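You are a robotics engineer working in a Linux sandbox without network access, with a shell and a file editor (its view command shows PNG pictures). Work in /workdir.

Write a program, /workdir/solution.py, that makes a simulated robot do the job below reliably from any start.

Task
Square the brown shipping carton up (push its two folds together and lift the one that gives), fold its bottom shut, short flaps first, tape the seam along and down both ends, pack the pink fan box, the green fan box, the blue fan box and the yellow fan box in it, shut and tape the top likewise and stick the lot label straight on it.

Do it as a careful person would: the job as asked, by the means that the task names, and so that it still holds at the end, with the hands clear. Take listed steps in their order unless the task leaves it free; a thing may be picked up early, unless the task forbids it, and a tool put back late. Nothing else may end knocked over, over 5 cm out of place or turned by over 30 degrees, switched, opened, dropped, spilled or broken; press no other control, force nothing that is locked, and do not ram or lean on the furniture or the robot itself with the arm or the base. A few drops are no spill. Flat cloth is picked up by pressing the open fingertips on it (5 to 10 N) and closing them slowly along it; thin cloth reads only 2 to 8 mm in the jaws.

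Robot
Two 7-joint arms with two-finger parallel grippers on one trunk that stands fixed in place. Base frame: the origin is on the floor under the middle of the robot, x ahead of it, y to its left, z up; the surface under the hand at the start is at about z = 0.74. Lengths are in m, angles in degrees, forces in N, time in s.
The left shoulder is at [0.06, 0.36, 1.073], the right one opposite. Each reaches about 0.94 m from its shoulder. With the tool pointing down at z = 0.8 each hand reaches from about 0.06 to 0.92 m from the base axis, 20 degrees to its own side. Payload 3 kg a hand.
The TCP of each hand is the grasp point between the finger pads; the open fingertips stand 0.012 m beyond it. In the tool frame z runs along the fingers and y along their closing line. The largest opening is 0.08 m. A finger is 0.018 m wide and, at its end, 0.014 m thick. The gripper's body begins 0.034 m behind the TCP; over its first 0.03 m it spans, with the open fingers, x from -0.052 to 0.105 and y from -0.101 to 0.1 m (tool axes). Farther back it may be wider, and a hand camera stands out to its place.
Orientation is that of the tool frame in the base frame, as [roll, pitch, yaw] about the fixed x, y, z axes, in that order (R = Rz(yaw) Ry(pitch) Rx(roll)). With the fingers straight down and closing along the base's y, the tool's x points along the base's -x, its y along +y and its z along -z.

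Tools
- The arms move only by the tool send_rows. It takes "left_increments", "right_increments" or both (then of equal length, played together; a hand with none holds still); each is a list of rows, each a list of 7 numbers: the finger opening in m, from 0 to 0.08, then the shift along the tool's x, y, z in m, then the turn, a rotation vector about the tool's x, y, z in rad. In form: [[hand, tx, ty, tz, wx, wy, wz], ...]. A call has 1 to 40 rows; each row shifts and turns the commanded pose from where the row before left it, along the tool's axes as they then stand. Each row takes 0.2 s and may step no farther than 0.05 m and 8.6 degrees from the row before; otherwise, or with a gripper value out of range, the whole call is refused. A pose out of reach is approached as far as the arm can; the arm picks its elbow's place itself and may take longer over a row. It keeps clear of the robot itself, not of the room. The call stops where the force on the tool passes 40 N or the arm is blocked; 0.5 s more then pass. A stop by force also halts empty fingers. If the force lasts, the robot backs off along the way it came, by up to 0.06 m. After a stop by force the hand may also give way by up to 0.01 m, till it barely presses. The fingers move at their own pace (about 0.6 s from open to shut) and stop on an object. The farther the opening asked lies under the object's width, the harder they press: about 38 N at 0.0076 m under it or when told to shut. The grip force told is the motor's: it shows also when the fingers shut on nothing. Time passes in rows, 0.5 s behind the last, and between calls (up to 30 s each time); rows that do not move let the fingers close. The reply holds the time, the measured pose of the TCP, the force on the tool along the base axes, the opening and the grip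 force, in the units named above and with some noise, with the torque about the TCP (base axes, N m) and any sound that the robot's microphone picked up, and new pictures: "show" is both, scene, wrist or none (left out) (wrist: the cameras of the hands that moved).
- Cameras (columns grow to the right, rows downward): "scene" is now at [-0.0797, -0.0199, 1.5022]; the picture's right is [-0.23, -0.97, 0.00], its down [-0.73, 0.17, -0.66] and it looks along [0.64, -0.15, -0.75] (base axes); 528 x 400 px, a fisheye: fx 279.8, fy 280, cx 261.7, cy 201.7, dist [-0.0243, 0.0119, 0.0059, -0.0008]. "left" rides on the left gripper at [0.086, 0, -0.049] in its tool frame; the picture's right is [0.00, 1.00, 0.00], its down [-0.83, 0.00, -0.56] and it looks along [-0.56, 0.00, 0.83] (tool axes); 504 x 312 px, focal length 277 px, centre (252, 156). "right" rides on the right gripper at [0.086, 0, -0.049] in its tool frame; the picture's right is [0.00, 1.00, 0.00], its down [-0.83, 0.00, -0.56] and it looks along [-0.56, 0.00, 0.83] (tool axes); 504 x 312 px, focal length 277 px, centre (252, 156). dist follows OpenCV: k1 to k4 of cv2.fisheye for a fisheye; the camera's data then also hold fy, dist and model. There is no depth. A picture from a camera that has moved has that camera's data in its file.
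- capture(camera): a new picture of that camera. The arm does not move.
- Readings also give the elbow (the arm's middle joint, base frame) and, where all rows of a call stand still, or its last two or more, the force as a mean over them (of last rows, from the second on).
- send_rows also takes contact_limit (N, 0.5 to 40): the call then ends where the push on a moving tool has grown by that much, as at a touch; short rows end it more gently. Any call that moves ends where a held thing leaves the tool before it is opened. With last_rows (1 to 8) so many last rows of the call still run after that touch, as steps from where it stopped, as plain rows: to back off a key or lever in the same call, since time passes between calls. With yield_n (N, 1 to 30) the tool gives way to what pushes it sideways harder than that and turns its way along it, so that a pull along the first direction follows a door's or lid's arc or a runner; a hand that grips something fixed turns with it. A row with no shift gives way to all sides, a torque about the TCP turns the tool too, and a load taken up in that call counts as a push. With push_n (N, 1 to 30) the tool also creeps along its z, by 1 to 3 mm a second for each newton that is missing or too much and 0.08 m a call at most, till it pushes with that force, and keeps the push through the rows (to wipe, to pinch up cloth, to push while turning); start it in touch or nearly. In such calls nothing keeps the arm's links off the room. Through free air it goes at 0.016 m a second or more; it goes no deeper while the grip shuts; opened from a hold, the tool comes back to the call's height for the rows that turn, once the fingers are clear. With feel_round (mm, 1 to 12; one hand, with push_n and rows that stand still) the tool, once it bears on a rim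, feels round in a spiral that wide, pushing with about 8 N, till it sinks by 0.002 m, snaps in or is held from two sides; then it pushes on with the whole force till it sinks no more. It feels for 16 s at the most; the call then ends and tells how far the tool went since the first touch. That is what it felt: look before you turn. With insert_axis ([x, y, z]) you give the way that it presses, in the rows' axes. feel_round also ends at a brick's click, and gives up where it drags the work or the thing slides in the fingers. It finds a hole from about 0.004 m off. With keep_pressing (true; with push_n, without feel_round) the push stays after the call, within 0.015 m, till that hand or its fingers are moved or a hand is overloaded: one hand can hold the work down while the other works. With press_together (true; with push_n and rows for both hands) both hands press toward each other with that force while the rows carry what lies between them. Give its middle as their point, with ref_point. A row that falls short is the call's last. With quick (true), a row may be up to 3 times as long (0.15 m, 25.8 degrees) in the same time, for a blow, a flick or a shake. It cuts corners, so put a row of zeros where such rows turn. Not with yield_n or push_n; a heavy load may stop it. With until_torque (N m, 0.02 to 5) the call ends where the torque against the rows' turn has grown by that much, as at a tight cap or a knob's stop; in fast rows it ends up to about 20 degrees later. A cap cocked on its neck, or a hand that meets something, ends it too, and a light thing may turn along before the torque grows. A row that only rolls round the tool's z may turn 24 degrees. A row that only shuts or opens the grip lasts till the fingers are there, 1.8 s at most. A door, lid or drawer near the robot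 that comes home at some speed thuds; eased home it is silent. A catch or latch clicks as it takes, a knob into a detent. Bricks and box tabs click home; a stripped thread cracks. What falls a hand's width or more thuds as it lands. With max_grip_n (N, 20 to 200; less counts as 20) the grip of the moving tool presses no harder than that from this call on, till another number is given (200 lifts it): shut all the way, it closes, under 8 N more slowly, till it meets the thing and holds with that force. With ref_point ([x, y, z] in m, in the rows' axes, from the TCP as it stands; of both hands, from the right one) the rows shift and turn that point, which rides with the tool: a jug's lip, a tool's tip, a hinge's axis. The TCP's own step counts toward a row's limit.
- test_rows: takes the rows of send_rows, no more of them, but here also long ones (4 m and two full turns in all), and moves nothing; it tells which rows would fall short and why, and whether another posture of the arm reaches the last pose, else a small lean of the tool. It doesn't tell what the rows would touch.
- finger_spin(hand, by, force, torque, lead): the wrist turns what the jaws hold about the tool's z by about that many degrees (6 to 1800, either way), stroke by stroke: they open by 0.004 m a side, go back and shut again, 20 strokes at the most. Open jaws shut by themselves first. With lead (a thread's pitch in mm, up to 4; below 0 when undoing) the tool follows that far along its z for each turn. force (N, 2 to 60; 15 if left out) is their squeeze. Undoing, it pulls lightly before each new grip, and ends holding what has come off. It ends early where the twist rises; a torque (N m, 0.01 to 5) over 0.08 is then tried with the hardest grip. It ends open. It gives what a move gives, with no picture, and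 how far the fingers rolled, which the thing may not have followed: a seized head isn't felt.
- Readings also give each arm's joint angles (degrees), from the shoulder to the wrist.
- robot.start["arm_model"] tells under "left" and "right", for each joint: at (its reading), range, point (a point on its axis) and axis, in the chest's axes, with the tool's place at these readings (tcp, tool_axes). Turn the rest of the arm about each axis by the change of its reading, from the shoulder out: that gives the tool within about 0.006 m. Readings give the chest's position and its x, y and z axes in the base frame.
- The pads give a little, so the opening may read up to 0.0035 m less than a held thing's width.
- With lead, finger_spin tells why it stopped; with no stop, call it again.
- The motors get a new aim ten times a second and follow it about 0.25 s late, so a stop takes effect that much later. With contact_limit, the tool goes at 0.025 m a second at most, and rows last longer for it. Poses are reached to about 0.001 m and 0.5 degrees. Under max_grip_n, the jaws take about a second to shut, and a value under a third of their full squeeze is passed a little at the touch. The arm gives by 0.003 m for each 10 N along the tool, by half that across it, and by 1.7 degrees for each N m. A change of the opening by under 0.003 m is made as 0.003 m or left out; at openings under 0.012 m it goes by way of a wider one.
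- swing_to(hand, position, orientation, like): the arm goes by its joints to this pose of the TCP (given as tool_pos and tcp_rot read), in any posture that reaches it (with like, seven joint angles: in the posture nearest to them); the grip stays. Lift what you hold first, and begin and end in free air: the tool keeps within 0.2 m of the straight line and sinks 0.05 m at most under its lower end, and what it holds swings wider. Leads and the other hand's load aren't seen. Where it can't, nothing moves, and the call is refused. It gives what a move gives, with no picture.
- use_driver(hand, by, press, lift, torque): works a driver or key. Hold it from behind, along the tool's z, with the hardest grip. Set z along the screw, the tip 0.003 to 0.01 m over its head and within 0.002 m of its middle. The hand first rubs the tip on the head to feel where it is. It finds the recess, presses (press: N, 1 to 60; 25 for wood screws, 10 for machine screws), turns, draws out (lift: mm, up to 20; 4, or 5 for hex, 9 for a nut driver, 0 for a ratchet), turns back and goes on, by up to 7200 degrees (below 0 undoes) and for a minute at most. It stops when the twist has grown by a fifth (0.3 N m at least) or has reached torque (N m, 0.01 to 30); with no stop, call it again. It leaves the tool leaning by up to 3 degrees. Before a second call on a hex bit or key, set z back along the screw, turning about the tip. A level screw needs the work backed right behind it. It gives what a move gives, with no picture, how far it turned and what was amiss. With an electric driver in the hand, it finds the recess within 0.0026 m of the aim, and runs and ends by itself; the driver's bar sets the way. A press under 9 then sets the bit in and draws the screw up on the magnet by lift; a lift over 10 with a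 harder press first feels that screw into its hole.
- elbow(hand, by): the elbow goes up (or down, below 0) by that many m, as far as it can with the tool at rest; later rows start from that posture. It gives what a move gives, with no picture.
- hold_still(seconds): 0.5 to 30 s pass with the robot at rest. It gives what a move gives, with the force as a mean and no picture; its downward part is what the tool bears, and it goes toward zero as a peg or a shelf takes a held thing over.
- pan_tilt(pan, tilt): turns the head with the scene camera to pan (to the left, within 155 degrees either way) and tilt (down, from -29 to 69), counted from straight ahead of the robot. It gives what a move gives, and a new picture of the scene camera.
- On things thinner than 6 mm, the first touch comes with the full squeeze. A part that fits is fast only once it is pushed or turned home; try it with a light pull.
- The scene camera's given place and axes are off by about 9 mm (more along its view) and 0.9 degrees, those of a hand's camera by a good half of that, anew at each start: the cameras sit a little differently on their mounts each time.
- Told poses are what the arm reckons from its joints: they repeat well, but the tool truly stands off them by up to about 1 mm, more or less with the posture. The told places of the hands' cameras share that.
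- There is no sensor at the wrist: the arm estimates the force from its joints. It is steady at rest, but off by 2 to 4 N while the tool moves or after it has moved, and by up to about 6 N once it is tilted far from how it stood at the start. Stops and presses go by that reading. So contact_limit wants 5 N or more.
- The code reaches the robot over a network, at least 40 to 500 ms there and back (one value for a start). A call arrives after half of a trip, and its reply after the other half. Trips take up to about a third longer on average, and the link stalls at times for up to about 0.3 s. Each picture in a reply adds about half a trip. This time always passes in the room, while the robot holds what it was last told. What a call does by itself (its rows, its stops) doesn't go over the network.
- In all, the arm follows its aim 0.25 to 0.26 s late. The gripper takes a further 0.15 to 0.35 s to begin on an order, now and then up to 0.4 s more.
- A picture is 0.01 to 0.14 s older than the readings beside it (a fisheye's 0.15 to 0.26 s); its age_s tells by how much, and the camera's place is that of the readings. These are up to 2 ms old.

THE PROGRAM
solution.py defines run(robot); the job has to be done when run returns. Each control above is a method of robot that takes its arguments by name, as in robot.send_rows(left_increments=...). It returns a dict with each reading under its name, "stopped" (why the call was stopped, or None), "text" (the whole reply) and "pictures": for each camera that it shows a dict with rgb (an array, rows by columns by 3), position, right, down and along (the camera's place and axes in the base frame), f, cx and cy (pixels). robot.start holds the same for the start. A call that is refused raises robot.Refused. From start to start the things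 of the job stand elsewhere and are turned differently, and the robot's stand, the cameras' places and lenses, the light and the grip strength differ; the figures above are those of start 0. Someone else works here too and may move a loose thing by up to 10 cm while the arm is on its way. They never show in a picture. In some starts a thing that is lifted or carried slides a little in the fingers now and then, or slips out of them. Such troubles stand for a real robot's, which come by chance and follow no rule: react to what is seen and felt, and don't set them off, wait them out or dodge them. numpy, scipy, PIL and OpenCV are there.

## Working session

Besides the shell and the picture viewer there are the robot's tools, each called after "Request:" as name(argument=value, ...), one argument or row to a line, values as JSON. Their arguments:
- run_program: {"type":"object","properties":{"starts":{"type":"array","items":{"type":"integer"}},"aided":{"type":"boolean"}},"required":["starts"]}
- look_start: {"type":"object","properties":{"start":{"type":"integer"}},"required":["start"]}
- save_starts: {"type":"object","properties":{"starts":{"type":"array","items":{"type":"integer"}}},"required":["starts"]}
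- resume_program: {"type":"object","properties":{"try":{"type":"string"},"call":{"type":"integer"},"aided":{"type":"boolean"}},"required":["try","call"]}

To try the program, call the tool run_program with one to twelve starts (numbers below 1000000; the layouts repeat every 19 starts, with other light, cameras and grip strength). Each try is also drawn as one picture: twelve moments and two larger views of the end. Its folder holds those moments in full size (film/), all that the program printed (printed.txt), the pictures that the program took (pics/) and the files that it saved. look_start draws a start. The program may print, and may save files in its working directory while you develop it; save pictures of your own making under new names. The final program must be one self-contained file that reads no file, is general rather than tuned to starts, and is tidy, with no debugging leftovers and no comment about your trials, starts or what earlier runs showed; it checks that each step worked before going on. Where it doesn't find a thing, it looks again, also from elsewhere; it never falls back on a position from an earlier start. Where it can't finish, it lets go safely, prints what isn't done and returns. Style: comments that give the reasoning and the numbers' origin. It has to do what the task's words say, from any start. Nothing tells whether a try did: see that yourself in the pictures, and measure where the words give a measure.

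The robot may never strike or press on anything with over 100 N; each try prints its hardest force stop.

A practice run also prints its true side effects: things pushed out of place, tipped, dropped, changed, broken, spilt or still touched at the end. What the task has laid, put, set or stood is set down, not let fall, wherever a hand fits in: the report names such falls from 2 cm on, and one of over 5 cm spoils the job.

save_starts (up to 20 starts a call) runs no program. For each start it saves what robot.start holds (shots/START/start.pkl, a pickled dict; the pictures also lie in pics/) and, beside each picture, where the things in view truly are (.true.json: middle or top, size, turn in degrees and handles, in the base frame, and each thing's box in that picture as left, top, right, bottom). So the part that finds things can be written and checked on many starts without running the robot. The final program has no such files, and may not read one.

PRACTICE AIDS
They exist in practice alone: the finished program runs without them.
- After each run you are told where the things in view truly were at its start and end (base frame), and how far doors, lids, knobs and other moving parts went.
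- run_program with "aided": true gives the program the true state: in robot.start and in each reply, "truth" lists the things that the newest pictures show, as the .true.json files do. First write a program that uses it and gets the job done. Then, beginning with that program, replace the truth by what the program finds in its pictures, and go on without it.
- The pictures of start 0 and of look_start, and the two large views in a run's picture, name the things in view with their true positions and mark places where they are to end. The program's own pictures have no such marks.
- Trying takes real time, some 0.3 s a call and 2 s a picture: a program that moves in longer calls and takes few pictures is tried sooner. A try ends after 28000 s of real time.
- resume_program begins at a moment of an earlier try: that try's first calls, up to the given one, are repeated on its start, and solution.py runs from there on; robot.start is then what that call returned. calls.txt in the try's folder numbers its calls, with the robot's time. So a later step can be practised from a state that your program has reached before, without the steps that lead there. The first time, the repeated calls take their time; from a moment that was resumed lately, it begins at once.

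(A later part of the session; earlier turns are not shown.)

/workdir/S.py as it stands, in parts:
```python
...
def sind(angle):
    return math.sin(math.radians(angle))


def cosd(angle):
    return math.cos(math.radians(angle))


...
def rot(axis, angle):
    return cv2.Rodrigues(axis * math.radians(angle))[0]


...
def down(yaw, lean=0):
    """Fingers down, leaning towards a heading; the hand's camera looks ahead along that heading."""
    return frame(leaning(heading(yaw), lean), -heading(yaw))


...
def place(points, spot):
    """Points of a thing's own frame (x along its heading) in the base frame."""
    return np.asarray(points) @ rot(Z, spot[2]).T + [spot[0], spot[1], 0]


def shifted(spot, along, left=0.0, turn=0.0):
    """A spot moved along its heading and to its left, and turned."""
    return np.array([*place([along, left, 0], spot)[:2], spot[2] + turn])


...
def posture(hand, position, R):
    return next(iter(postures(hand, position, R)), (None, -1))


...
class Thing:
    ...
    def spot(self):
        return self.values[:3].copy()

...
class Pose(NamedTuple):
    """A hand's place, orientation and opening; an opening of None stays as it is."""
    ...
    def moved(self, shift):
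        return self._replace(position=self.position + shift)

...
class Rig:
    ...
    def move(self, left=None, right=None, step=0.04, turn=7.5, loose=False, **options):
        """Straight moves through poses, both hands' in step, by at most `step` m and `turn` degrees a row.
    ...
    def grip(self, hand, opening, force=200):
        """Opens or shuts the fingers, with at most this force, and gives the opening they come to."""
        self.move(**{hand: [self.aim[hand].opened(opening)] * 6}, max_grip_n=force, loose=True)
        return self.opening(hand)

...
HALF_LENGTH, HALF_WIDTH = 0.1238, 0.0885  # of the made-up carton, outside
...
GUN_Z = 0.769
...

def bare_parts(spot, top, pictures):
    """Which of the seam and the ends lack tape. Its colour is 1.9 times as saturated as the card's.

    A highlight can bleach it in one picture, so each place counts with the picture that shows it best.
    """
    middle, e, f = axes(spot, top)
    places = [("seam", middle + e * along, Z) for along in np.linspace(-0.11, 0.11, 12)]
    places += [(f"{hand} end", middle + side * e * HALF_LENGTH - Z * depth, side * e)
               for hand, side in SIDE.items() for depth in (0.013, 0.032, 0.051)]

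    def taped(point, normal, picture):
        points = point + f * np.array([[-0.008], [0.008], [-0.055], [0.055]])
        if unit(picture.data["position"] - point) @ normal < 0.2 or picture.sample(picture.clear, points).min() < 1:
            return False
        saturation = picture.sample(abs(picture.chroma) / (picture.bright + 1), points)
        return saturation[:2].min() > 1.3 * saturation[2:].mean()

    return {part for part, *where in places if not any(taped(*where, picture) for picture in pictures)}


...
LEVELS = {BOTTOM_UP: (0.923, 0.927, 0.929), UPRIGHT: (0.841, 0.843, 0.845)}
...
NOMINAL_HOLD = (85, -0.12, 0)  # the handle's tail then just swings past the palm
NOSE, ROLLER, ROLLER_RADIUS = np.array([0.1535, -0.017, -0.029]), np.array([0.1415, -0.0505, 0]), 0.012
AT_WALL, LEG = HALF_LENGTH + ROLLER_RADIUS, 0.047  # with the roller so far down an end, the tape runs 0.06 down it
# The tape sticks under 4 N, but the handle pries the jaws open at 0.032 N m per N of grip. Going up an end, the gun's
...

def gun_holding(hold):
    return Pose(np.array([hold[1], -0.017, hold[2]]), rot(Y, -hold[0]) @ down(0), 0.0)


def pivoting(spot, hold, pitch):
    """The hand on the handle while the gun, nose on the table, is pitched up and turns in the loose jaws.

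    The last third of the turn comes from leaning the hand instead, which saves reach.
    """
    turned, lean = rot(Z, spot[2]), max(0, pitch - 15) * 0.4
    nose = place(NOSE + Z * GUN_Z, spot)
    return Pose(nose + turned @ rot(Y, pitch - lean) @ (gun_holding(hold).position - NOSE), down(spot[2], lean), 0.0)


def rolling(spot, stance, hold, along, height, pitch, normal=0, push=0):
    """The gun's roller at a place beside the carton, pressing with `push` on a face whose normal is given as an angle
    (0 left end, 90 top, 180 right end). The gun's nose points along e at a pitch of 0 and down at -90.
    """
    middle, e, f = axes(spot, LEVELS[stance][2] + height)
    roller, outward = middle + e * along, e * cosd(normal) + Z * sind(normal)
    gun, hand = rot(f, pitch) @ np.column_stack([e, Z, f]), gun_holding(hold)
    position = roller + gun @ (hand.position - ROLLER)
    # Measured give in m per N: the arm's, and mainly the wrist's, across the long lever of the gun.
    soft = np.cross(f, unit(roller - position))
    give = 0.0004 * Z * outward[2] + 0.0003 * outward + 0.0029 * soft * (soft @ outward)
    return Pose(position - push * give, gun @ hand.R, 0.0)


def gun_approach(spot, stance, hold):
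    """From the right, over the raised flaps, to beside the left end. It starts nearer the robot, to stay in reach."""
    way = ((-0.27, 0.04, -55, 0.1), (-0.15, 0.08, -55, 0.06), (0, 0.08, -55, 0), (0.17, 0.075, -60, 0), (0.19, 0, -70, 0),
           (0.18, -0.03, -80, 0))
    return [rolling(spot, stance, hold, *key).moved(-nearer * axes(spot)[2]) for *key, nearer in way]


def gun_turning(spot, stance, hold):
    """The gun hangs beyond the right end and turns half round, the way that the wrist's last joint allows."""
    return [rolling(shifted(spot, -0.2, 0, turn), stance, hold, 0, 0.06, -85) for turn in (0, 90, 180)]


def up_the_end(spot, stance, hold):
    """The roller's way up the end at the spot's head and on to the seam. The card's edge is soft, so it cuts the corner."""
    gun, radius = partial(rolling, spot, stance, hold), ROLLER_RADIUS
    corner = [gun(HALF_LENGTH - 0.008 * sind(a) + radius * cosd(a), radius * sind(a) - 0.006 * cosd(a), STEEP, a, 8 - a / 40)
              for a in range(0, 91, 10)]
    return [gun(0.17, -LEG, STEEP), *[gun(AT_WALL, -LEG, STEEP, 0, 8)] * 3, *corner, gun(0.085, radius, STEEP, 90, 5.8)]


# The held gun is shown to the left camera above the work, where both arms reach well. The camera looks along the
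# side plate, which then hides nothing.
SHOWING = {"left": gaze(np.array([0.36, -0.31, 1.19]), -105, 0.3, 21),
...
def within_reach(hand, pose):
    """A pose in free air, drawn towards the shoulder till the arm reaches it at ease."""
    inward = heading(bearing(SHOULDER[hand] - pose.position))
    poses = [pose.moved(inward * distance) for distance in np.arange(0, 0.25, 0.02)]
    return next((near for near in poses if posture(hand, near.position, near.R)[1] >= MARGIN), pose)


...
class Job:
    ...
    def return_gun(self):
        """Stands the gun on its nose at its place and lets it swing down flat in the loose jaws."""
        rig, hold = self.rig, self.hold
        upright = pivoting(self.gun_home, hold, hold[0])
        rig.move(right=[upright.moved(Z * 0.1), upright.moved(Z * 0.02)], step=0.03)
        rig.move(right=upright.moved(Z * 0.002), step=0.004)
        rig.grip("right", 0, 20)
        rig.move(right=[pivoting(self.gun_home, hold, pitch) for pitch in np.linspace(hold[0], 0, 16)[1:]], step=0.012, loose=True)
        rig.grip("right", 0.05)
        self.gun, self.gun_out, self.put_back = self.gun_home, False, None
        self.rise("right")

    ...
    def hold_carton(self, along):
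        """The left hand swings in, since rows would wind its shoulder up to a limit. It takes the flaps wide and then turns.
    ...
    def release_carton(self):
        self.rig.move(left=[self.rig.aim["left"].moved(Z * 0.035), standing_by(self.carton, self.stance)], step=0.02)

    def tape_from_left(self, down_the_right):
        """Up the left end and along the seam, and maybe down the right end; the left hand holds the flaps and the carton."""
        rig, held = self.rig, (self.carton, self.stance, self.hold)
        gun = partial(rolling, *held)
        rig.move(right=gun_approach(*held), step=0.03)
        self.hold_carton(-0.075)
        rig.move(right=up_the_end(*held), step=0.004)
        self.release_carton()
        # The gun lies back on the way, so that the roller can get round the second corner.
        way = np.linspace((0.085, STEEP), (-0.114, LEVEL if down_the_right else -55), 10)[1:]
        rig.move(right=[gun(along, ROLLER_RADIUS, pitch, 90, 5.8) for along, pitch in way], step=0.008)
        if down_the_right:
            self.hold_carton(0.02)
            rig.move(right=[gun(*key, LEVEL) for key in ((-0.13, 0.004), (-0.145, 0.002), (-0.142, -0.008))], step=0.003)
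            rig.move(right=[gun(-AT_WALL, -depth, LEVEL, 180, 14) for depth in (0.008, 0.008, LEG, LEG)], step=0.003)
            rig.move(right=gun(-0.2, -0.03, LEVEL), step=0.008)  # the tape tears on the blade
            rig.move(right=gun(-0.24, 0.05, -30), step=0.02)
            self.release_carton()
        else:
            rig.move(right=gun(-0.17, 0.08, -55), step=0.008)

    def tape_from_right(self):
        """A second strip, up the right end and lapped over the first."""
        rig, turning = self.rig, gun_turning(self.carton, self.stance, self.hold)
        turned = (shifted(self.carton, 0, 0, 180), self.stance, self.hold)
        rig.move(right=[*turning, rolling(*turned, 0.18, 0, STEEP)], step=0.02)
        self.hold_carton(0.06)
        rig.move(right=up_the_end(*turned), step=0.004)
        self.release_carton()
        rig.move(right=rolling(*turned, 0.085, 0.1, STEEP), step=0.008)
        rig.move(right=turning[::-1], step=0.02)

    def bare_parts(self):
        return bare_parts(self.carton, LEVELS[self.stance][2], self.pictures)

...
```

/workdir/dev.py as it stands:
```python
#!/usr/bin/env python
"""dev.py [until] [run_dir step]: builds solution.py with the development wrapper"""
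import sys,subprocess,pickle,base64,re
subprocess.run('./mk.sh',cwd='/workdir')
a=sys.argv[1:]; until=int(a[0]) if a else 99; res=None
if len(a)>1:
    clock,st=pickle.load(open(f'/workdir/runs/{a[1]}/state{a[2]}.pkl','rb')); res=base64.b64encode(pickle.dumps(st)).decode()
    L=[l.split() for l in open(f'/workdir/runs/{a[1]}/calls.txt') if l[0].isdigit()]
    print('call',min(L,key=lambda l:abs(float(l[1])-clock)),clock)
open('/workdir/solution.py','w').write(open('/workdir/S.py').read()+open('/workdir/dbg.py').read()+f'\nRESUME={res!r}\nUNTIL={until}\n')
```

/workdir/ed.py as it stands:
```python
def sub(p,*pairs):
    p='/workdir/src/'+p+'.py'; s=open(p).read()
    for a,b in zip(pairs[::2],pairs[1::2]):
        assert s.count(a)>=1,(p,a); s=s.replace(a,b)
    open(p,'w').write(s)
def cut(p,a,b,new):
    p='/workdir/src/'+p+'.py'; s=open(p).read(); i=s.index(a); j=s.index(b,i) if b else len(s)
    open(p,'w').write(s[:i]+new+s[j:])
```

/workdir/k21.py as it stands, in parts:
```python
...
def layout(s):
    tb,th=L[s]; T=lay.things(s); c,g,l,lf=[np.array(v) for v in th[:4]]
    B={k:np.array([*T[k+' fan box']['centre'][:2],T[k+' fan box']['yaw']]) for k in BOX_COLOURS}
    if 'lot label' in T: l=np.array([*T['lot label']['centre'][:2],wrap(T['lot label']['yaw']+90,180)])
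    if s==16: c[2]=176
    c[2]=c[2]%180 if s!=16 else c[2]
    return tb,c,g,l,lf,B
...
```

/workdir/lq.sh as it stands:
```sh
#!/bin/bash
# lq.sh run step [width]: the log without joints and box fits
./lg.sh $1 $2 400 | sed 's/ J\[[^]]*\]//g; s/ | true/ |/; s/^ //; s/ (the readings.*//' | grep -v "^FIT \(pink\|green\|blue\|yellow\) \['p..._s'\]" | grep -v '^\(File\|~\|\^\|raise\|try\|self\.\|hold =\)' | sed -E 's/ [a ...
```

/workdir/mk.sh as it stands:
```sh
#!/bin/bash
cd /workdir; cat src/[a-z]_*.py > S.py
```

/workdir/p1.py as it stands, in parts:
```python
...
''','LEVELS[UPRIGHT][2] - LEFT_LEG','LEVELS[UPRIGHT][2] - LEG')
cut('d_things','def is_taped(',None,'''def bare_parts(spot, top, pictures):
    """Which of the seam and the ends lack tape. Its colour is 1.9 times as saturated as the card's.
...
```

```bash
cd /workdir && cat src/a_base.py dbg.py; cat lg.sh
```

```text
"""Make up a flat shipping carton, pack four fan boxes in it, tape it shut and label it.

Words used throughout: a `spot` is (x, y, heading in degrees) of a thing on the table. For the carton,
e is the direction of its seam (towards the robot's left end), f points across it away from the robot.
Lengths are in m, angles in degrees, forces in N.
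"""
import contextlib
import itertools
import math
import re
from functools import partial
from typing import NamedTuple

import cv2
import numpy as np
from scipy.optimize import least_squares
from scipy.spatial.transform import Rotation

X, Y, Z = np.eye(3)
TABLE = 0.74
HANDS = ("left", "right")
SIDE = {"left": 1, "right": -1}


class Trouble(Exception):
    """A step did not come out as it should."""


# ---------------------------------------------------------------- geometry

def sind(angle):
    return math.sin(math.radians(angle))


def cosd(angle):
    return math.cos(math.radians(angle))


def wrap(angle, period=360):
    return (angle + period / 2) % period - period / 2


def unit(v):
    return v / np.linalg.norm(v)


def heading(angle):
    return np.array([cosd(angle), sind(angle), 0.0])


def bearing(v):
    return math.degrees(math.atan2(v[1], v[0]))


def rot(axis, angle):
    return cv2.Rodrigues(axis * math.radians(angle))[0]


def frame(z, x):
    """Tool orientation with the fingers along z and the camera on the side of x."""
    x = unit(x - z * (x @ z))
    return np.column_stack([x, np.cross(z, x), z])


def leaning(direction, lean):
    """Straight down, but leaning by an angle towards a level direction."""
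    return direction * sind(lean) - Z * cosd(lean)


def down(yaw, lean=0):
    """Fingers down, leaning towards a heading; the hand's camera looks ahead along that heading."""
    return frame(leaning(heading(yaw), lean), -heading(yaw))


def axes(spot, height=0.0):
    """A spot's point at a height, and its directions e and f."""
    return np.array([spot[0], spot[1], height]), heading(spot[2]), heading(spot[2] - 90)


def place(points, spot):
    """Points of a thing's own frame (x along its heading) in the base frame."""
    return np.asarray(points) @ rot(Z, spot[2]).T + [spot[0], spot[1], 0]


def shifted(spot, along, left=0.0, turn=0.0):
    """A spot moved along its heading and to its left, and turned."""
    return np.array([*place([along, left, 0], spot)[:2], spot[2] + turn])


def grid(spot, along, across, height):
    """Points at all pairs of distances along a spot's heading and to its left."""
    u, v = np.meshgrid(along, across, indexing="ij")
    return place(np.stack([u, v, np.full(u.shape, height)], -1), spot)


def cuboid(low, high):
    """The six faces of a box between two corners, as quads."""
    corners = np.array(list(itertools.product(*zip(low, high))))
    return corners[[[0, 1, 3, 2], [4, 5, 7, 6], [0, 1, 5, 4], [2, 3, 7, 6], [0, 2, 6, 4], [1, 3, 7, 5]]]


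def drum(x, y, radius, low, high):
    """An upright cylinder, as quads."""
    rim = [(x + radius * cosd(a), y + radius * sind(a)) for a in range(0, 361, 15)]
    sides = [[(*p, low), (*q, low), (*q, high), (*p, high)] for p, q in zip(rim, rim[1:])]
    caps = [[(x, y, z)] + [(*p, z) for p in rim[i:i + 3]] for i in range(0, 24, 2) for z in (low, high)]
    return np.array(sides + caps)


# ---------------------------------------------------------------- the arms' kinematics
# Link lengths as read from robot.start["arm_model"]. The left arm's readings mirror the right arm's.

SHOULDER = {hand: np.array([0.06, 0.36 * SIDE[hand], 1.073]) for hand in HANDS}
UPPER_ARM, ELBOW_OFFSET, FOREARM, WRIST_OFFSET, TOOL_LENGTH = 0.316, 0.0825, 0.384, 0.088, 0.207
# The elbow's lower limit is raised to 40: the arm is straight at about 27 and has no reserve left there.
LIMITS = np.array([[-164, 164], [-99, 99], [-164, 164], [40, 174], [-164, 164], [-33, 179], [-209, 119]])


def arm_spheres(hand, joints):
    """Spheres (x, y, z, radius) that fill an arm down to its hand."""
    R, frames = np.eye(3), []
    for i, angle in enumerate(joints):
        R = R @ (rot(Y, angle) if i % 2 else rot(Z, -SIDE[hand] * angle))
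        frames.append(R)
    shoulder = SHOULDER[hand]
    elbow = shoulder + frames[2] @ [ELBOW_OFFSET, 0, UPPER_ARM]
    wrist = elbow + frames[3] @ [-ELBOW_OFFSET, 0, FOREARM]
    tcp = wrist + frames[5] @ [-WRIST_OFFSET, 0, TOOL_LENGTH]
    spheres = [(shoulder - Z * d, 0.083) for d in (0, 0.08, 0.16, 0.24, 0.32)]
    spheres += [(shoulder + frames[2][:, 2] * d, 0.073) for d in (0.08, 0.16, 0.24)] + [(elbow, 0.088)]
    spheres += [(wrist - frames[3][:, 2] * d, 0.068) for d in (0.36, 0.29, 0.22, 0.15, 0.08, 0)]
    spheres += [(wrist + frames[4] @ [0, 0.07, -d], 0.048) for d in (0, 0.07, 0.14)]
    spheres += [(tcp - R[:, 2] * d, 0.05) for d in (0.26, 0.21, 0.16, 0.11)]
    return np.array([(*centre, radius) for centre, radius in spheres])


def hand_spheres(position, R, opening):
    """Spheres (x, y, z, radius) that fill a hand: its body, the block and the camera on it, and the fingers."""
    spheres = [(x, y, z, 0.018) for x in (-0.014, 0.014) for y in np.linspace(-0.084, 0.084, 7) for z in (-0.052, -0.082)]
    spheres += [(-0.034, y, -0.062, 0.019) for y in (-0.015, 0.015)] + [(0.048, 0, -0.066, 0.018), (0.084, 0, -0.052, 0.026)]
    spheres += [(0, side * (opening / 2 + radius), z, radius) for side in (1, -1)
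                for z, radius in ((0.004, 0.008), (-0.008, 0.009), (-0.023, 0.012))]
    spheres = np.array(spheres)
    return np.column_stack([position + spheres[:, :3] @ R.T, spheres[:, 3]])


def postures(hand, position, R):
    """All joint angles that give a tool pose, the best first, each with its least distance from a limit.

    The last joint is swept through its range; the other six then follow in closed form.
    """
    def dot(a, b):
        return (a * b).sum(-1, keepdims=True)

    sign = -SIDE[hand]
    l1, l2 = math.hypot(UPPER_ARM, ELBOW_OFFSET), math.hypot(FOREARM, ELBOW_OFFSET)
    bend1, bend2 = math.atan2(ELBOW_OFFSET, UPPER_ARM), math.atan2(ELBOW_OFFSET, FOREARM)
    j7 = np.radians(np.tile(np.arange(-207, 119, 3.0), 2))[:, None]
    branch = np.repeat([1, -1], len(j7) // 2)[:, None]
    x6 = np.cos(j7) * R[:, 0] - sign * np.sin(j7) * R[:, 1]
    y6 = np.cross(R[:, 2], x6)
    reach = position - TOOL_LENGTH * R[:, 2] + WRIST_OFFSET * x6 - SHOULDER[hand]
    length = np.sqrt(dot(reach, reach))
    reach = reach / length
    with np.errstate(invalid="ignore", divide="ignore"):
        j4 = np.pi - np.arccos((l1 ** 2 + l2 ** 2 - length ** 2) / (2 * l1 * l2)) + bend1 + bend2
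        slope = np.arccos((l2 ** 2 + length ** 2 - l1 ** 2) / (2 * l2 * length)) + bend2
        across = y6 - reach * dot(y6, reach)
        size = np.sqrt(dot(across, across))
        share = dot(reach, y6) / np.tan(slope) / size
        to_elbow = (share * across + branch * np.sqrt(1 - share ** 2) * np.cross(reach, across)) / size
    z4, y4 = np.cos(slope) * reach - np.sin(slope) * to_elbow, np.cross(to_elbow, reach)
    x4 = np.cross(y4, z4)
    z3 = np.cos(j4) * z4 - np.sin(j4) * x4
    j1, j2 = np.arctan2(z3[:, 1:2], z3[:, :1]), np.arccos(np.clip(z3[:, 2:], -1, 1))
    j3 = np.arctan2(y4[:, 2:], -np.cross(y4, z3)[:, 2:])
    j5, j6 = np.arctan2(-dot(y6, x4), dot(y6, y4)), np.arctan2(-dot(z4, x6), dot(z4, R[:, 2]))
    back = np.pi * (abs(j3) > np.pi / 2)
    q = np.degrees(np.hstack([sign * wrap(j1 + back, 2 * np.pi), np.cos(back) * j2, sign * wrap(j3 + back, 2 * np.pi),
                              j4, sign * j5, j6, j7]))
    margin = np.minimum(q - LIMITS[:, 0], LIMITS[:, 1] - q).min(1)
    swivel = np.degrees(np.arcsin(np.minimum(abs(y4[:, 2]), 1)))
    good = np.flatnonzero((margin > 0) & (to_elbow[:, 2] > 0) & (swivel < 55))
    # An upright elbow keeps the arms apart and off the work; nearness to a limit weighs three times as much.
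    order = good[np.argsort(swivel[good] + 3 * np.maximum(0, 30 - margin[good]))]
    return list(zip(q[order], margin[order]))


def posture(hand, position, R):
    return next(iter(postures(hand, position, R)), (None, -1))


# ---- development only
import sys, pickle, os, base64, traceback, time
np.set_printoptions(precision=4, suppress=True, linewidth=200)
_log = None
def LOG(*a):
    print(*a, file=_log, flush=True)
_n = [0]
def _wrap(cls, name):
    def deco(f):
        orig = getattr(cls, name); setattr(cls, name, lambda self, *a, **k: f(orig, self, *a, **k))
    return deco
def _truth(rig):
    t = rig.readings.get('truth') or []
    return {x['name']: x for x in (t['things'] if isinstance(t, dict) else t)}
_T = {}; _P = [0]
@_wrap(Rig, 'picture')
def _(orig, self, name):
    p = orig(self, name); R = self.readings
    tag = f"p{_n[0]:03d}_{name}"; _n[0] += 1
    pickle.dump(dict(name=name, data=p.data, joints={h: self.joints(h) for h in HANDS}, opening={h: self.opening(h) for h in HANDS},
                     pose={h: tuple(self.pose(h)) for h in HANDS}, truth=R.get('truth'), clock=R['clock'],
                     cams={n: (c.cast, c.error.copy()) for n, c in self.cameras.items()}), open(tag + '.pkl', 'wb'))
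    _P[0] = self.pose('right'); p.tag = tag; _T.update(_truth(self))
    return p
@_wrap(Rig, 'call')
def _(orig, self, control, **k):
    try: r = orig(self, control, **k)
    except Refused as e:
        LOG('  REFUSED', control, e); raise
    if control != 'capture':
        fr = [f for f in traceback.extract_stack() if f.name not in ('_', '<lambda>', 'move', 'go', 'swing', 'call', 'grip', 'wait')][-2:]
        hs = [h for h in HANDS if h + '_increments' in k or k.get('hand') == h or control == 'hold_still']
        LOG(f"  {r['clock']:.1f} {control[:5]} {fr[0].name}>{fr[1].name}:{fr[1].lineno}", *[f"{h[0].upper()} {np.round(r[h + '_tool_pos'], 3)} F{np.round(r[h + '_contact_force']).astype(int)} o{r[h + '_opening']:.3f} J{np.round(r[h + '_joint angles']).astype(int)}" for h in hs],
            str(r.get('heard', ''))[:60], ('G%.0f' % r[hs[0] + '_finger_force']) if hs and 'max_grip_n' in k else '', 'STOP ' + r['stopped'] if r['stopped'] else '', *[f'SHORT {key} {r[key]}' for key in r if 'out of reach' in key])
    return r
_fit = fit
def fit(things, pictures, *a, **k):
    _fit(things, pictures, *a, **k)
    for t in things:
        name = {'card': 'brown shipping carton', 'gun': 'red tape gun', 'white': 'lot label'}.get(t.colour, t.colour + ' fan box'); T = _T.get(name, {})
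        extra = ' '.join(f"{''.join(w[0] for w in n[22:].split())}={x['now']}" for n, x in sorted(_T.items()) if 'now' in x and t.colour == 'card')
        if t.colour == 'gun' and len(t.values) == 3 and t.spread[0] > 1 and T:
            P = _P[0]; c, h = (np.array(T['centre']) - P.position) @ P.R, (np.array(T['handles'][0]) - P.position) @ P.R
            a = math.degrees(math.atan2((c - h)[2], -(c - h)[0])); m = -(rot(Y, -a) @ down(0) @ c)
            extra = f'TRUEHOLD {a:.1f} {m[0]:.4f} {m[2]:.4f}'
        LOG('FIT', t.colour, [getattr(p, 'tag', '')[:6] for p in pictures][:3], t.values.round(4), f'm{t.match:.2f} n{t.evidence}', '| true', T.get('centre'), T.get('yaw'), T.get('tilt'), extra)
@_wrap(Job, 'let_go')
def _(orig, self):
    LOG('LETGO', traceback.format_exc().strip().splitlines()[-1][-200:], [f'{f.name}:{f.lineno}' for f in traceback.extract_tb(sys.exc_info()[2])][1:4]); orig(self)
def run(robot):
    global _log
    _log = open('log.txt', 'w')
    job = Job(robot); steps = job.steps(); first = 0
    if RESUME:
        first, state, cams, aims = pickle.loads(base64.b64decode(RESUME))
        job.__dict__.update(state); job.gun_home = job.gun if job.gun_home is None else job.gun_home; job.stance = job.stance and Stance(*job.stance)
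        for n, (cast, error) in cams.items(): job.rig.cameras[n].cast, job.rig.cameras[n].error = cast, error
        for h in HANDS: job.rig.aim[h] = job.rig.aim[h].opened(aims[h])
    for i, (name, step) in enumerate(steps):
        if i < first: continue
        pickle.dump((job.rig.readings['clock'], (i, {k: tuple(v) if isinstance(v, Stance) else v for k, v in job.__dict__.items() if k not in ("rig", "pictures", "put_back")}, {n: (c.cast, c.error) for n, c in job.rig.cameras.items()}, {h: job.rig.aim[h].opening for h in HANDS})), open(f'state{i}.pkl', 'wb'))
        if i >= UNTIL: break
        LOG('STEP', i, name, job.rig.readings['clock'], 'cpu', round(time.process_time()), 'carton', job.carton, 'work', job.work)
        try: job.attempt(step) if hasattr(job, 'attempt') else step()
        except Trouble as e:
            LOG('TROUBLE', e); print('TROUBLE in', i, name, ':', e)
            return
    print('all steps done', job.rig.readings['clock'])
#!/bin/bash
# lg.sh run pattern-from [width]
sed -n "/^STEP $2/,\$p" /workdir/runs/$1/log.txt | grep -v 'fly>\|>fly' | sed 's/  */ /g; s/\[ /[/g; s/ \]/]/g; s/send_ //' | cut -c1-${3:-200}
```

```bash
cd /workdir && cat k46.py; cat k21.py; cat k30.py; cat k35.py | head -50; cat k38.py
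```

```text
from k35 import *
def piv(spot,hold,pitch,k):
    turned, lean = rot(Z, spot[2]), max(0, pitch - 15) * k
    nose = place(NOSE + Z * GUN_Z, spot)
    return Pose(nose + turned @ rot(Y, pitch - lean) @ (gun_holding(hold).position - NOSE), down(spot[2], lean), 0.0)
G=[layout(s)[2] for s in range(19)]; print(np.array(G).min(0),np.array(G).max(0))
for k in (0.4,0.25,0.2,0.1):
    for dx in (0,0.05,0.1):
        print(k,dx,[int(posture('right',*piv(g+[dx,0,0],(87,-0.122,0),87,k).moved(Z*0.06)[:2])[1]) for g in G])
from k19 import *
import time,sys
def layout(s):
    tb,th=L[s]; T=lay.things(s); c,g,l,lf=[np.array(v) for v in th[:4]]
    B={k:np.array([*T[k+' fan box']['centre'][:2],T[k+' fan box']['yaw']]) for k in BOX_COLOURS}
    if 'lot label' in T: l=np.array([*T['lot label']['centre'][:2],wrap(T['lot label']['yaw']+90,180)])
    if s==16: c[2]=176
    c[2]=c[2]%180 if s!=16 else c[2]
    return tb,c,g,l,lf,B
if __name__=='__main__':
  ims=[]
  for s in (map(int,sys.argv[1:]) if sys.argv[1:] else range(19)):
    tb,c,g,l,lf,B=layout(s); blocks=feeder_blocks(l)+leaflet_blocks(lf)+gun_blocks(g); t0=time.time(); P=layout_polys(tb,[c,g,l,lf,*B.values()])
    try:
        W=plan_work(tb,l,blocks); sc=list(trials(work_uses(W),blocks)); t1=time.time()
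        P.append((rect(W,-.124,.124,-.0885,.0885),(255,0,255)))
        print(s,'W',W.round(2),round(depth_on(tb,W),2),round(min(sc),2),np.argmin(sc),'nose',round(gap(nose_use(W),feeder_blocks(l)),3),round(t1-t0,1),end=' | ')
        Q=plan_squaring(c,W,tb,blocks); sc=list(trials(squaring_uses(Q,W),blocks)); P.append((rect(Q,-.206,.206,-.1365,.1365),(255,200,0)))
        print('Q',Q.round(2),round(min(sc),2),np.argmin(sc),round(time.time()-t1,1),end=' | ')
        if Q is not c: print([v.round(2) for v in plan_drag(c,Q,tb,blocks)[1:-1]],end='')
        K=plan_labelling(W,l,tb,blocks); print(' K',(K-W).round(2)[:2],round(min(filled(('left',peeling(l,p)))[1] for p in(-.035,0,.115)),1)); P.append((rect(K,-.124,.124,-.0885,.0885),(0,200,0)))
    except Trouble as e: print(s,e)
    ims.append(plan_img(P,str(s)))
  mont(ims,4)
from k21 import *
class Fake(Job):
    def __init__(s,n):
        s.table,s.carton,s.gun,s.label,s.leaflet,s.boxes=layout(n); s.stance=None; s.flaps=OPEN; s.out=[]
    def locate_boxes(s): pass
    def pick_box(s,c,choose): s.c=c; g=choose(s.boxes[c]); s.g=g; return g
    def set_box_down(s,spot,grip): s.out.append(f'{s.c[0]}{grip[2] or ""}>{spot[0]:.2f},{spot[1]:.2f}'); s.boxes[s.c]=spot
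    def slide_box(s,c):
        p,sh=plan_slide(s.boxes[c],s.table,s.blocks_around(c)); s.boxes[c]=s.boxes[c]+sh; s.out.append(f'slide {c[0]} {sh[:2].round(2)}')
    def drag(s,goal,top): s.out.append(f'drag{(goal-s.carton).round(2)}'); s.carton=goal
    def lay_in(s,c,*a): s.out.append('['+c[0]+']')
    def packed(s): return BOX_COLOURS
    def measure(s): pass
for n in (map(int,sys.argv[1:]) if sys.argv[1:] else range(19)):
    j=Fake(n); t=time.time()
    try:
        j.make_room(); j.stance=UPRIGHT; j.carton=j.work
        for c in BOX_COLOURS: j.pack(c)
    except Trouble as e: j.out.append('TROUBLE '+str(e))
    print(n,*j.out,round(time.time()-t))
from k21 import *
import os
def works():
    if os.path.exists('works.pkl'): return pickle.load(open('works.pkl','rb'))
    W={}
    for s in range(19):
        tb,c,g,l,lf,B=layout(s); W[s]=plan_work(tb,l,feeder_blocks(l)+leaflet_blocks(lf)+gun_blocks(g))
    pickle.dump(W,open('works.pkl','wb')); return W
def pair(pl,pr):
    A,B=filled(('left',pl))[0],filled(('right',pr))[0]
    return (np.linalg.norm(A[:,None,:3]-B[None,:,:3],axis=2)-A[:,3:4]-B[None,:,3]).min()
if __name__=='__main__':
  W=works(); print({s:tuple(w.round(2).tolist()) for s,w in W.items()})
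  for a,b in ((0,0),(0.03,0.03),(0.04,0.04),(0.05,0),(0,0.05)):
    out=[]
    for s,w in W.items():
        e=heading(w[2]); g=[]
        P=lambda side,st,*k,**kw:on_long_flap(side,w,st,*k,**kw).moved(e*(a if side>0 else -b))
        g.append(min(pair(P(1,BOTTOM_UP,0,off=0.02).moved(Z*z),P(-1,BOTTOM_UP,0,off=0.02).moved(Z*z)) for z in (0,0.1)))
        g.append(min(pair(P(1,BOTTOM_UP,an),P(-1,BOTTOM_UP,an)) for an in (0,20,40,60)))
        g.append(min(pair(P(1,UPRIGHT,0,off=0.02).moved(Z*z),P(-1,UPRIGHT,90,0.05)) for z in (0,0.05,0.1)))
        g.append(min(pair(P(1,UPRIGHT,an),P(-1,UPRIGHT,90,0.05)) for an in (0,20,40,60)))
        out.append(g)
    out=np.array(out); print(a,b,'min',out.min(0).round(3),'median',np.median(out,0).round(3),'s4',out[4].round(3),'s3',out[3].round(3))
from off import *
import sys,re
# k38 run [step]: both end walls after each taping
ims=[]
for run in sys.argv[1:]:
    L=open(f'runs/{run}/log.txt').read().splitlines(); gun=0; st=BOTTOM_UP; k=0
    for l in L:
        if 'tape the top' in l: st=UPRIGHT
        if 'tape_from' in l or 'run_tape' in l: gun=1
        if l.startswith('FIT card') and gun:
            gun=0; nums=[int(x) for x in re.findall(r"'p(\d+)_",l)]; v=np.array(l.split('] [')[1].split(']')[0].split(),float)
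            m,e,f=axes(v[:3],LEVELS[st][2]); row=[]
            for p,side in zip(load(run,*nums[1:]),(1,-1)):
                u,w=np.meshgrid(np.arange(-0.06,0.06,0.001),np.arange(-0.03,0.085,0.001))
                pts=m+side*e*(HALF_LENGTH+np.minimum(w,0))[...,None]+f*u[...,None]-Z*np.maximum(w,0)[...,None]
                uv=np.float32(p.project(pts)); im=cv2.remap(p.data['rgb'][:,:,::-1],uv,None,cv2.INTER_LINEAR)
                for d in (0,25,50): im[30+d,:8]=(0,255,0)
                row.append(im)
            im=np.hstack(row+[np.zeros((row[0].shape[0],6,3),np.uint8)]); cv2.putText(im,f'{run[4:]} {k}'+('T' if st==UPRIGHT else ''),(3,10),0,0.4,(255,255,0),1); ims.append(im); k+=1
mont(ims,5)
```

```bash
cd /workdir && cat > p4.py <<'EOF'
from ed import *
cut('e_poses','AT_WALL, LEG =','def gun_holding','''AT_WALL, LEG = HALF_LENGTH + ROLLER_RADIUS, 0.052  # with the roller so far down an end, the tape runs 0.06 down it
# The tape sticks under 4 N, but the handle pries the jaws open at 0.032 N m per N of grip. Going up an end, the gun's
# weight helps, the more the farther it leans over the carton; CLIMB has the depths and the pitches at which its side
# plate just clears the edge. Going down an end, its weight takes 0.68 N m, so it pushes nearly end on, at LEVEL,
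# which still needs a FIRM grip.
CLIMB = (0.054, -84.5), (0.048, -81.5), (0.04, -79), (0.03, -74.5), (0.022, -70)
STEEP, LEVEL, FIRM = -70, -8, 33
ON_SEAM = ROLLER_RADIUS - 0.004  # the flaps give by about this much


''')
cut('e_poses','def pivoting','def rolling','''def pivoting(spot, hold, pitch):
    """The hand on the handle while the gun, nose on the table, is pitched up and turns in the loose jaws.

    Part of the turn comes from leaning the hand, which saves reach; but the more the gun then leans, the more it droops.
    """
    def hand(pitch, share):
        lean, lever = max(0, pitch - 15) * share, gun_holding(hold).position - NOSE
        return Pose(place(rot(Y, pitch - lean) @ lever + NOSE + Z * GUN_Z, spot), down(spot[2], lean), 0.0)

    shares = np.arange(0.1, 0.55, 0.05)
    return hand(pitch, next((s for s in shares if posture("right", *hand(hold[0], s).moved(Z * 0.06)[:2])[1] >= 4), shares[-1]))


''')
cut('e_poses','    gun, radius = partial(rolling, spot, stance, hold), ROLLER_RADIUS','# The held gun is shown','''    gun, radius = partial(rolling, spot, stance, hold), ROLLER_RADIUS
    climb = [gun(AT_WALL, -depth, pitch, 0, 8) for depth, pitch in (CLIMB[0], CLIMB[0], *CLIMB)]
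    corner = [gun(HALF_LENGTH - 0.008 * sind(a) + radius * cosd(a), ON_SEAM * sind(a) - 0.006 * cosd(a), STEEP, a, 8 - a / 40)
              for a in range(0, 91, 10)]
    return [gun(0.17, -CLIMB[0][0], CLIMB[0][1]), *climb, *corner, gun(0.085, ON_SEAM, STEEP, 90, 5.8)]


''')
sub('g_job','gun(along, ROLLER_RADIUS, pitch, 90, 5.8)','gun(along, ON_SEAM, pitch, 90, 5.8)',
 'rolling(*turned, 0.18, 0, STEEP)], step','rolling(*turned, 0.18, 0, -80)], step',
 '''        rig.move(right=upright.moved(Z * 0.002), step=0.004)
''','''        with contextlib.suppress(Touched):  # a gun that has drooped meets the table sooner
            rig.move(right=upright.moved(Z * 0.002), step=0.004, contact_limit=10)
''',
 "[upright.moved(Z * 0.1), upright.moved(Z * 0.02)], step=0.03)","[within_reach(\"right\", upright.moved(Z * 0.1)), upright.moved(Z * 0.035)], step=0.03)",
 "return bare_parts(self.carton, LEVELS[self.stance][2], self.pictures)","return bare_parts(self.carton, LEVELS[self.stance][2], self.pictures)")
sub('d_things','for depth in (0.013, 0.032, 0.051)]','for depth in (0.013, 0.032)]')
EOF
python p4.py && ./dev.py 6 071_start1 5 && python - <<'EOF'
from k21 import *
for s in range(19):
    g=layout(s)[2]; p=pivoting(g,NOMINAL_HOLD,85); print(s,g.round(2),round(math.degrees(math.acos(-p.R[2,2]))),end=' | ')
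EOF
```

```text
call ['157', '359.2', 's', 'send_rows'] 359.2
0 [ 0.73 -0.72  7.57] 21 | 1 [ 0.54 -0.58  6.07] 7 | 2 [ 0.72 -0.67 17.91] 14 | 3 [ 0.58 -0.54 29.6 ] 7 | 4 [ 0.57 -0.49  9.46] 7 | 5 [ 0.73 -0.59 11.3 ] 14 | 6 [ 0.74 -0.56 20.46] 14 | 7 [ 0.61 -0.67  6.77] 7 | 8 [ 0.68 -0.67 -2.74] 10 | 9 [ 0.59 -0.52  8.32] 7 | 10 [ 0.59 -0.68  8.05] 7 | 11 [ 0.62 -0.51 24.43] 7 | 12 [  0.64  -0.67 -17.46] 7 | 13 [ 0.58 -0.55  9.31] 7 | 14 [ 0.66 -0.54 11.01] 7 | 15 [ 0.7  -0.6  24.38] 7 | 16 [ 0.51 -0.54 10.46] 7 | 17 [ 0.67 -0.62  5.1 ] 7 | 18 [ 0.72 -0.59 18.03] 10 | 
```

```bash
cd /workdir && sed -i 's/shares = np.arange(0.1, 0.55, 0.05)/shares = np.arange(0.2, 0.55, 0.05)/' src/e_poses.py && ./dev.py 6 071_start1 5
```

```text
call ['157', '359.2', 's', 'send_rows'] 359.2
```

Request:
resume_program(
  try="071_start1",
  call=157,
  aided=true,
)

```text
start 1: the program ran to its end; ended at 539 s after 60 calls; force stops 0; side effects: none; picture: runs/080_start1/film.png
truly, at the start (base frame, m): brown shipping carton middle [0.462, -0.144, 0.742], turned -88.0 degrees; pink fan box middle [0.398, 0.064, 0.759], turned 102.0 degrees; brown shipping carton inside top [0.417, -0.145, 0.828], turned -88.0 degrees; green fan box middle [0.539, 0.058, 0.759], turned -1.0 degrees; blue fan box middle [0.525, 0.198, 0.759], turned 21.0 degrees; yellow fan box middle [0.72, 0.128, 0.759], turned -143.0 degrees; lot label middle [0.678, -0.048, 0.815], turned -76.0 degrees; brown shipping carton back top flap middle [0.561, -0.31, 0.752], turned to 0.0 degrees (shut 90.0, open 0.0); brown shipping carton front top flap middle [0.555, -0.141, 0.742], turned to 0.0 degrees (shut 90.0, open 0.0); brown shipping carton left top flap middle [0.55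, -0.106, 0.749], turned to 0.0 degrees (shut 90.0, open 0.0); label feeder middle [0.703, -0.042, 0.777], turned -76.0 degrees; leaflet middle [0.894, -0.254, 0.873], turned -88.0 degrees; brown shipping carton back wall middle [0.467, -0.313, 0.752], turned to 178.0 degrees (shut 90.0, open 0.0); brown shipping carton left wall middle [0.461, -0.108, 0.749], turned to 2.0 degrees (shut 90.0, open 0.0); brown shipping carton back bottom flap middle [0.373, -0.316, 0.752], turned to 0.0 degrees (shut 90.0, open 0.0); brown shipping carton front bottom flap middle [0.368, -0.146, 0.742], turned to 0.0 degrees (shut 90.0, open 0.0)
truly, at the end (base frame, m): brown shipping carton middle [0.389, -0.138, 0.876], turned -105.0 degrees; pink fan box middle [0.422, 0.29, 0.759], turned -180.0 degrees; brown shipping carton inside top [0.472, -0.161, 0.921], turned -105.0 degrees; green fan box middle [0.599, 0.322, 0.759], turned 0.0 degrees; blue fan box middle [0.525, 0.198, 0.759], turned 21.0 degrees; yellow fan box middle [0.72, 0.128, 0.759], turned -143.0 degrees; lot label middle [0.678, -0.048, 0.815], turned -76.0 degrees; brown shipping carton right bottom flap middle [0.452, -0.241, 0.921], turned to 92.3 degrees (shut 90.0, open 0.0); brown shipping carton left bottom flap middle [0.491, -0.088, 0.922], turned to 91.6 degrees (shut 90.0, open 0.0); brown shipping carton right wall middle [0.439, -0.282, 0.876], turned to 87.8 degrees (shut 90.0, open 0.0); brown shipping carton left wall middle [0.504, -0.047, 0.876], turned to 87.8 degrees (shut 90.0, open 0.0); brown shipping carton back bottom flap middle [0.513, -0.179, 0.927], turned to 90.3 degrees (shut 90.0, open 0.0); brown shipping carton front bottom flap middle [0.43, -0.15, 0.927], turned to 90.3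 degrees (shut 90.0, open 0.0); brown shipping carton back wall middle [0.554, -0.191, 0.876], turned to 92.2 degrees (shut 90.0, open 0.0); brown shipping carton right top flap middle [0.439, -0.282, 0.787], turned to -0.0 degrees (shut 90.0, open 0.0); brown shipping carton left top flap middle [0.504, -0.047, 0.787], turned to 0.0 degrees (shut 90.0, open 0.0)
truly, parts that move: brown shipping carton back top flap turns from 90 (shut) to 0 (open) degrees: 0 at the start, 0 to 0.3 on the way, 0.3 at the end; brown shipping carton front top flap turns from 90 (shut) to 0 (open) degrees: 0 at the start, 0 to 5.7 on the way, 1.6 at the end; brown shipping carton left top flap turns from 90 (shut) to 0 (open) degrees: 0 at the start, 0 to 0 on the way, 0 at the end; brown shipping carton back wall turns from 90 (shut) to 0 (open) degrees: 178 at the start, 92.2 to 178 on the way, 92.2 at the end; brown shipping carton left wall turns from 90 (shut) to 0 (open) degrees: 2 at the start, 2 to 87.8 on the way, 87.8 at the end; brown shipping carton back bottom flap turns from 90 (shut) to 0 (open) degrees: 0 at the start, 0 to 90.3 on the way, 90.3 at the end; brown shipping carton front bottom flap turns from 90 (shut) to 0 (open) degrees: 0 at the start, 0 to 90.3 on the way, 90.3 at the end; brown shipping carton right bottom flap turns from 90 (shut) to 0 (open) degrees: 92.3 at the start, 92.3 to 92.3 on the way, 92.3 at the end
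all steps done 538.1
```

```bash
cd /workdir && ./lq.sh 080_start1 5 170 && python k38.py 080_start1
```

```text
STEP 5 tape the bottom 359.2 cpu 0 carton [0.4683 -0.162 74.3912] work [0.468 -0.16 75.]
368.5 sight_gun:1730 R [0.428 -0.613 0.92] F[0 0 2] o0.050 
FIT gun ['p000_r', 'p001_s'] [0.5439 -0.5805 7.0004] m0.90 n236 | [0.544, -0.579, 0.769] 7.0 0 
371.7 sight_gun:1730 R [0.426 -0.612 0.815] F[1 -1 2] o0.050 
FIT gun ['p002_r', 'p003_s'] [0.5434 -0.581 6.8417] m0.80 n94 | [0.544, -0.579, 0.769] 7.0 0 
375.0 pick_gun:1749 R [0.426 -0.612 0.769] F[1 0 2] o0.050 
377.8 pick_gun:1750 R [0.426 -0.611 0.768] F[1 1 2] o0.022 G16 
385.0 pick_gun:1752 R [0.637 -0.587 1.007] F[0 -1 -2] o0.022 
386.8 pick_gun:1753 R [0.637 -0.587 1.007] F[1 -1 -2] o0.022 G27 
388.2 tape:1850 R [0.637 -0.587 1.068] F[2 -1 -1] o0.022 
392.2 measure_hold:1762 R [0.266 -0.514 1.203] F[0 1 -4] o0.022 
401.5 measure_hold:1765 L [0.398 -0.166 1.348] F[0 0 -1] o0.080 R [0.36 -0.384 1.273] F[-1 0 -3] o0.022 
404.5 measure_hold:1767 L [0.52 0.021 1.147] F[0 0 0] o0.080 R [0.267 -0.514 1.202] F[0 0 -2] o0.022 
FIT gun ['p004_l'] [83.209 -0.1255 0.0036] m0.60 n73 | [0.362, -0.297, 1.181] 87.0 88 TRUEHOLD 83.5 -0.1250 0.0025
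415.7 tape_from_left:1812 R [0.517 -0.003 1.17] F[-2 0 -2] o0.022 
423.3 hold_carton:1803 L [0.448 -0.236 0.943] F[0 3 18] o0.080 
431.9 tape_from_left:1814 R [0.488 -0.099 1.164] F[1 2 -3] o0.023 rip 
437.5 tape_from_left:1814 R [0.477 -0.142 1.198] F[-1 0 7] o0.023 rip, rip, rip 
441.6 release_carton:1806 L [0.326 -0.07 1.004] F[-1 -1 -1] o0.080 rip 
449.4 tape_from_left:1818 R [0.404 -0.401 1.169] F[1 1 4] o0.023 rip, rip, rip, rip, rip, rip 
452.4 tape_from_left:1827 R [0.391 -0.447 1.248] F[-1 1 -4] o0.022 
459.8 tape_from_right:1833 R [0.419 -0.321 1.198] F[2 -1 -2] o0.022 snap 
469.6 hold_carton:1803 L [0.483 -0.105 0.943] F[0 0 21] o0.080 
478.2 tape_from_right:1835 R [0.439 -0.247 1.156] F[0 -6 -2] o0.023 rip 
485.2 tape_from_right:1835 R [0.458 -0.181 1.199] F[0 -1 6] o0.023 rip, rip 
488.7 release_carton:1806 L [0.326 -0.069 1.005] F[1 0 0] o0.080 
492.0 tape_from_right:1837 R [0.457 -0.185 1.292] F[1 0 -2] o0.022 rip 
499.5 tape_from_right:1838 R [0.421 -0.345 1.259] F[3 0 -3] o0.022 snap 
502.1 measure_hold:1762 R [0.268 -0.516 1.207] F[1 2 -3] o0.022 
509.8 measure_hold:1765 L [0.398 -0.167 1.346] F[1 0 -2] o0.080 R [0.359 -0.381 1.273] F[0 1 -6] o0.022 
512.7 measure_hold:1767 L [0.52 0.02 1.146] F[-1 -1 0] o0.080 R [0.269 -0.516 1.207] F[0 -2 -1] o0.022 
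FIT gun ['p005_l'] [82.6371 -0.1288 0.0044] m0.56 n68 | [0.361, -0.293, 1.178] 86.0 88 TRUEHOLD 82.7 -0.1288 0.0038
516.6 return_gun:1778 R [0.629 -0.587 1.05] F[0 0 -4] o0.022 
519.0 return_gun:1780 R [0.629 -0.588 1.017] F[1 -1 -3] o0.022 
520.8 return_gun:1781 R [0.629 -0.588 1.017] F[-1 -2 -3] o0.022 G16 
528.0 return_gun:1782 R [0.417 -0.613 0.777] F[-3 0 8] o0.022 
531.5 return_gun:1783 R [0.417 -0.613 0.778] F[0 -1 2] o0.050 G0 
534.0 rise:1320 R [0.417 -0.613 1.1] F[0 -2 1] o0.050 
FIT card ['p006_s', 'p007_l', 'p008_r'] [0.4708 -0.1654 74.6728 2.2093 86.3343 134.3991 87.9734 115.4609] m0.88 n630 | [0.389, -0.138, 0.876] -105.0 90 bbf=90.3 bw=92.2 f
```

View /workdir/v/a.png

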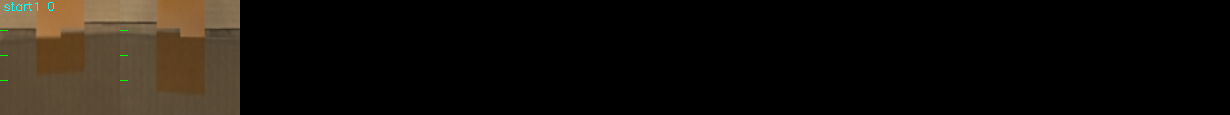

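```bash
cd /workdir && cat > p4.py <<'EOF'
from ed import *
sub('e_poses','for depth, pitch in (CLIMB[0], CLIMB[0], *CLIMB)]','for depth, pitch in CLIMB]',
 'CLIMB = (0.054, -84.5), (0.048, -81.5), (0.04, -79)','CLIMB = (0.052, -83), (0.047, -80.5), (0.04, -78.5)')
cut('g_job','    def tape_from_left','    def bare_parts','''    def start_strip(self, spot, held_at):
        """The left hand holds the flaps and the carton while the roller dabs the tape on an end and climbs to the seam."""
        self.hold_carton(held_at)
        before, dab, *climb = up_the_end(spot, self.stance, self.hold)
        self.rig.move(right=before, step=0.008)
        self.rig.move(right=dab, step=0.025)  # briskly, before the jaws can give way
        self.rig.move(right=climb, step=0.004)
        self.release_carton()

    def tape_from_left(self, down_the_right):
        """Up the left end and along the seam, and maybe down the right end."""
        rig, gun = self.rig, partial(rolling, self.carton, self.stance, self.hold)
        rig.move(right=gun_approach(self.carton, self.stance, self.hold), step=0.03)
        self.start_strip(self.carton, -0.075)
        # The gun lies back on the way, so that the roller can get round the second corner.
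        way = np.linspace((0.085, STEEP), (-0.114, LEVEL if down_the_right else -55), 10)[1:]
        rig.move(right=[gun(along, ON_SEAM, pitch, 90, 5.8) for along, pitch in way], step=0.008)
        if down_the_right:
            self.hold_carton(0.02)
            rig.move(right=[gun(*key, LEVEL) for key in ((-0.13, 0.004), (-0.145, 0.002), (-0.142, -0.008))], step=0.003)
            rig.move(right=[gun(-AT_WALL, -depth, LEVEL, 180, 14) for depth in (0.008, 0.008, LEG, LEG)], step=0.003)
            rig.move(right=gun(-0.2, -0.03, LEVEL), step=0.008)  # the tape tears on the blade
            rig.move(right=gun(-0.24, 0.05, -30), step=0.02)
            self.release_carton()
        else:
            rig.move(right=gun(-0.17, 0.08, -55), step=0.008)

    def tape_from_right(self):
        """A second strip, up the right end and lapped over the first."""
        rig, turning = self.rig, gun_turning(self.carton, self.stance, self.hold)
        turned = shifted(self.carton, 0, 0, 180)
        gun = partial(rolling, turned, self.stance, self.hold)
        rig.move(right=[*turning, gun(0.18, 0, -80)], step=0.02)
        self.start_strip(turned, 0.06)
        rig.move(right=gun(0.085, 0.1, STEEP), step=0.008)
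        rig.move(right=turning[::-1], step=0.02)

''')
EOF
python p4.py && ./dev.py 6 071_start1 5
```

```text
call ['157', '359.2', 's', 'send_rows'] 359.2
```

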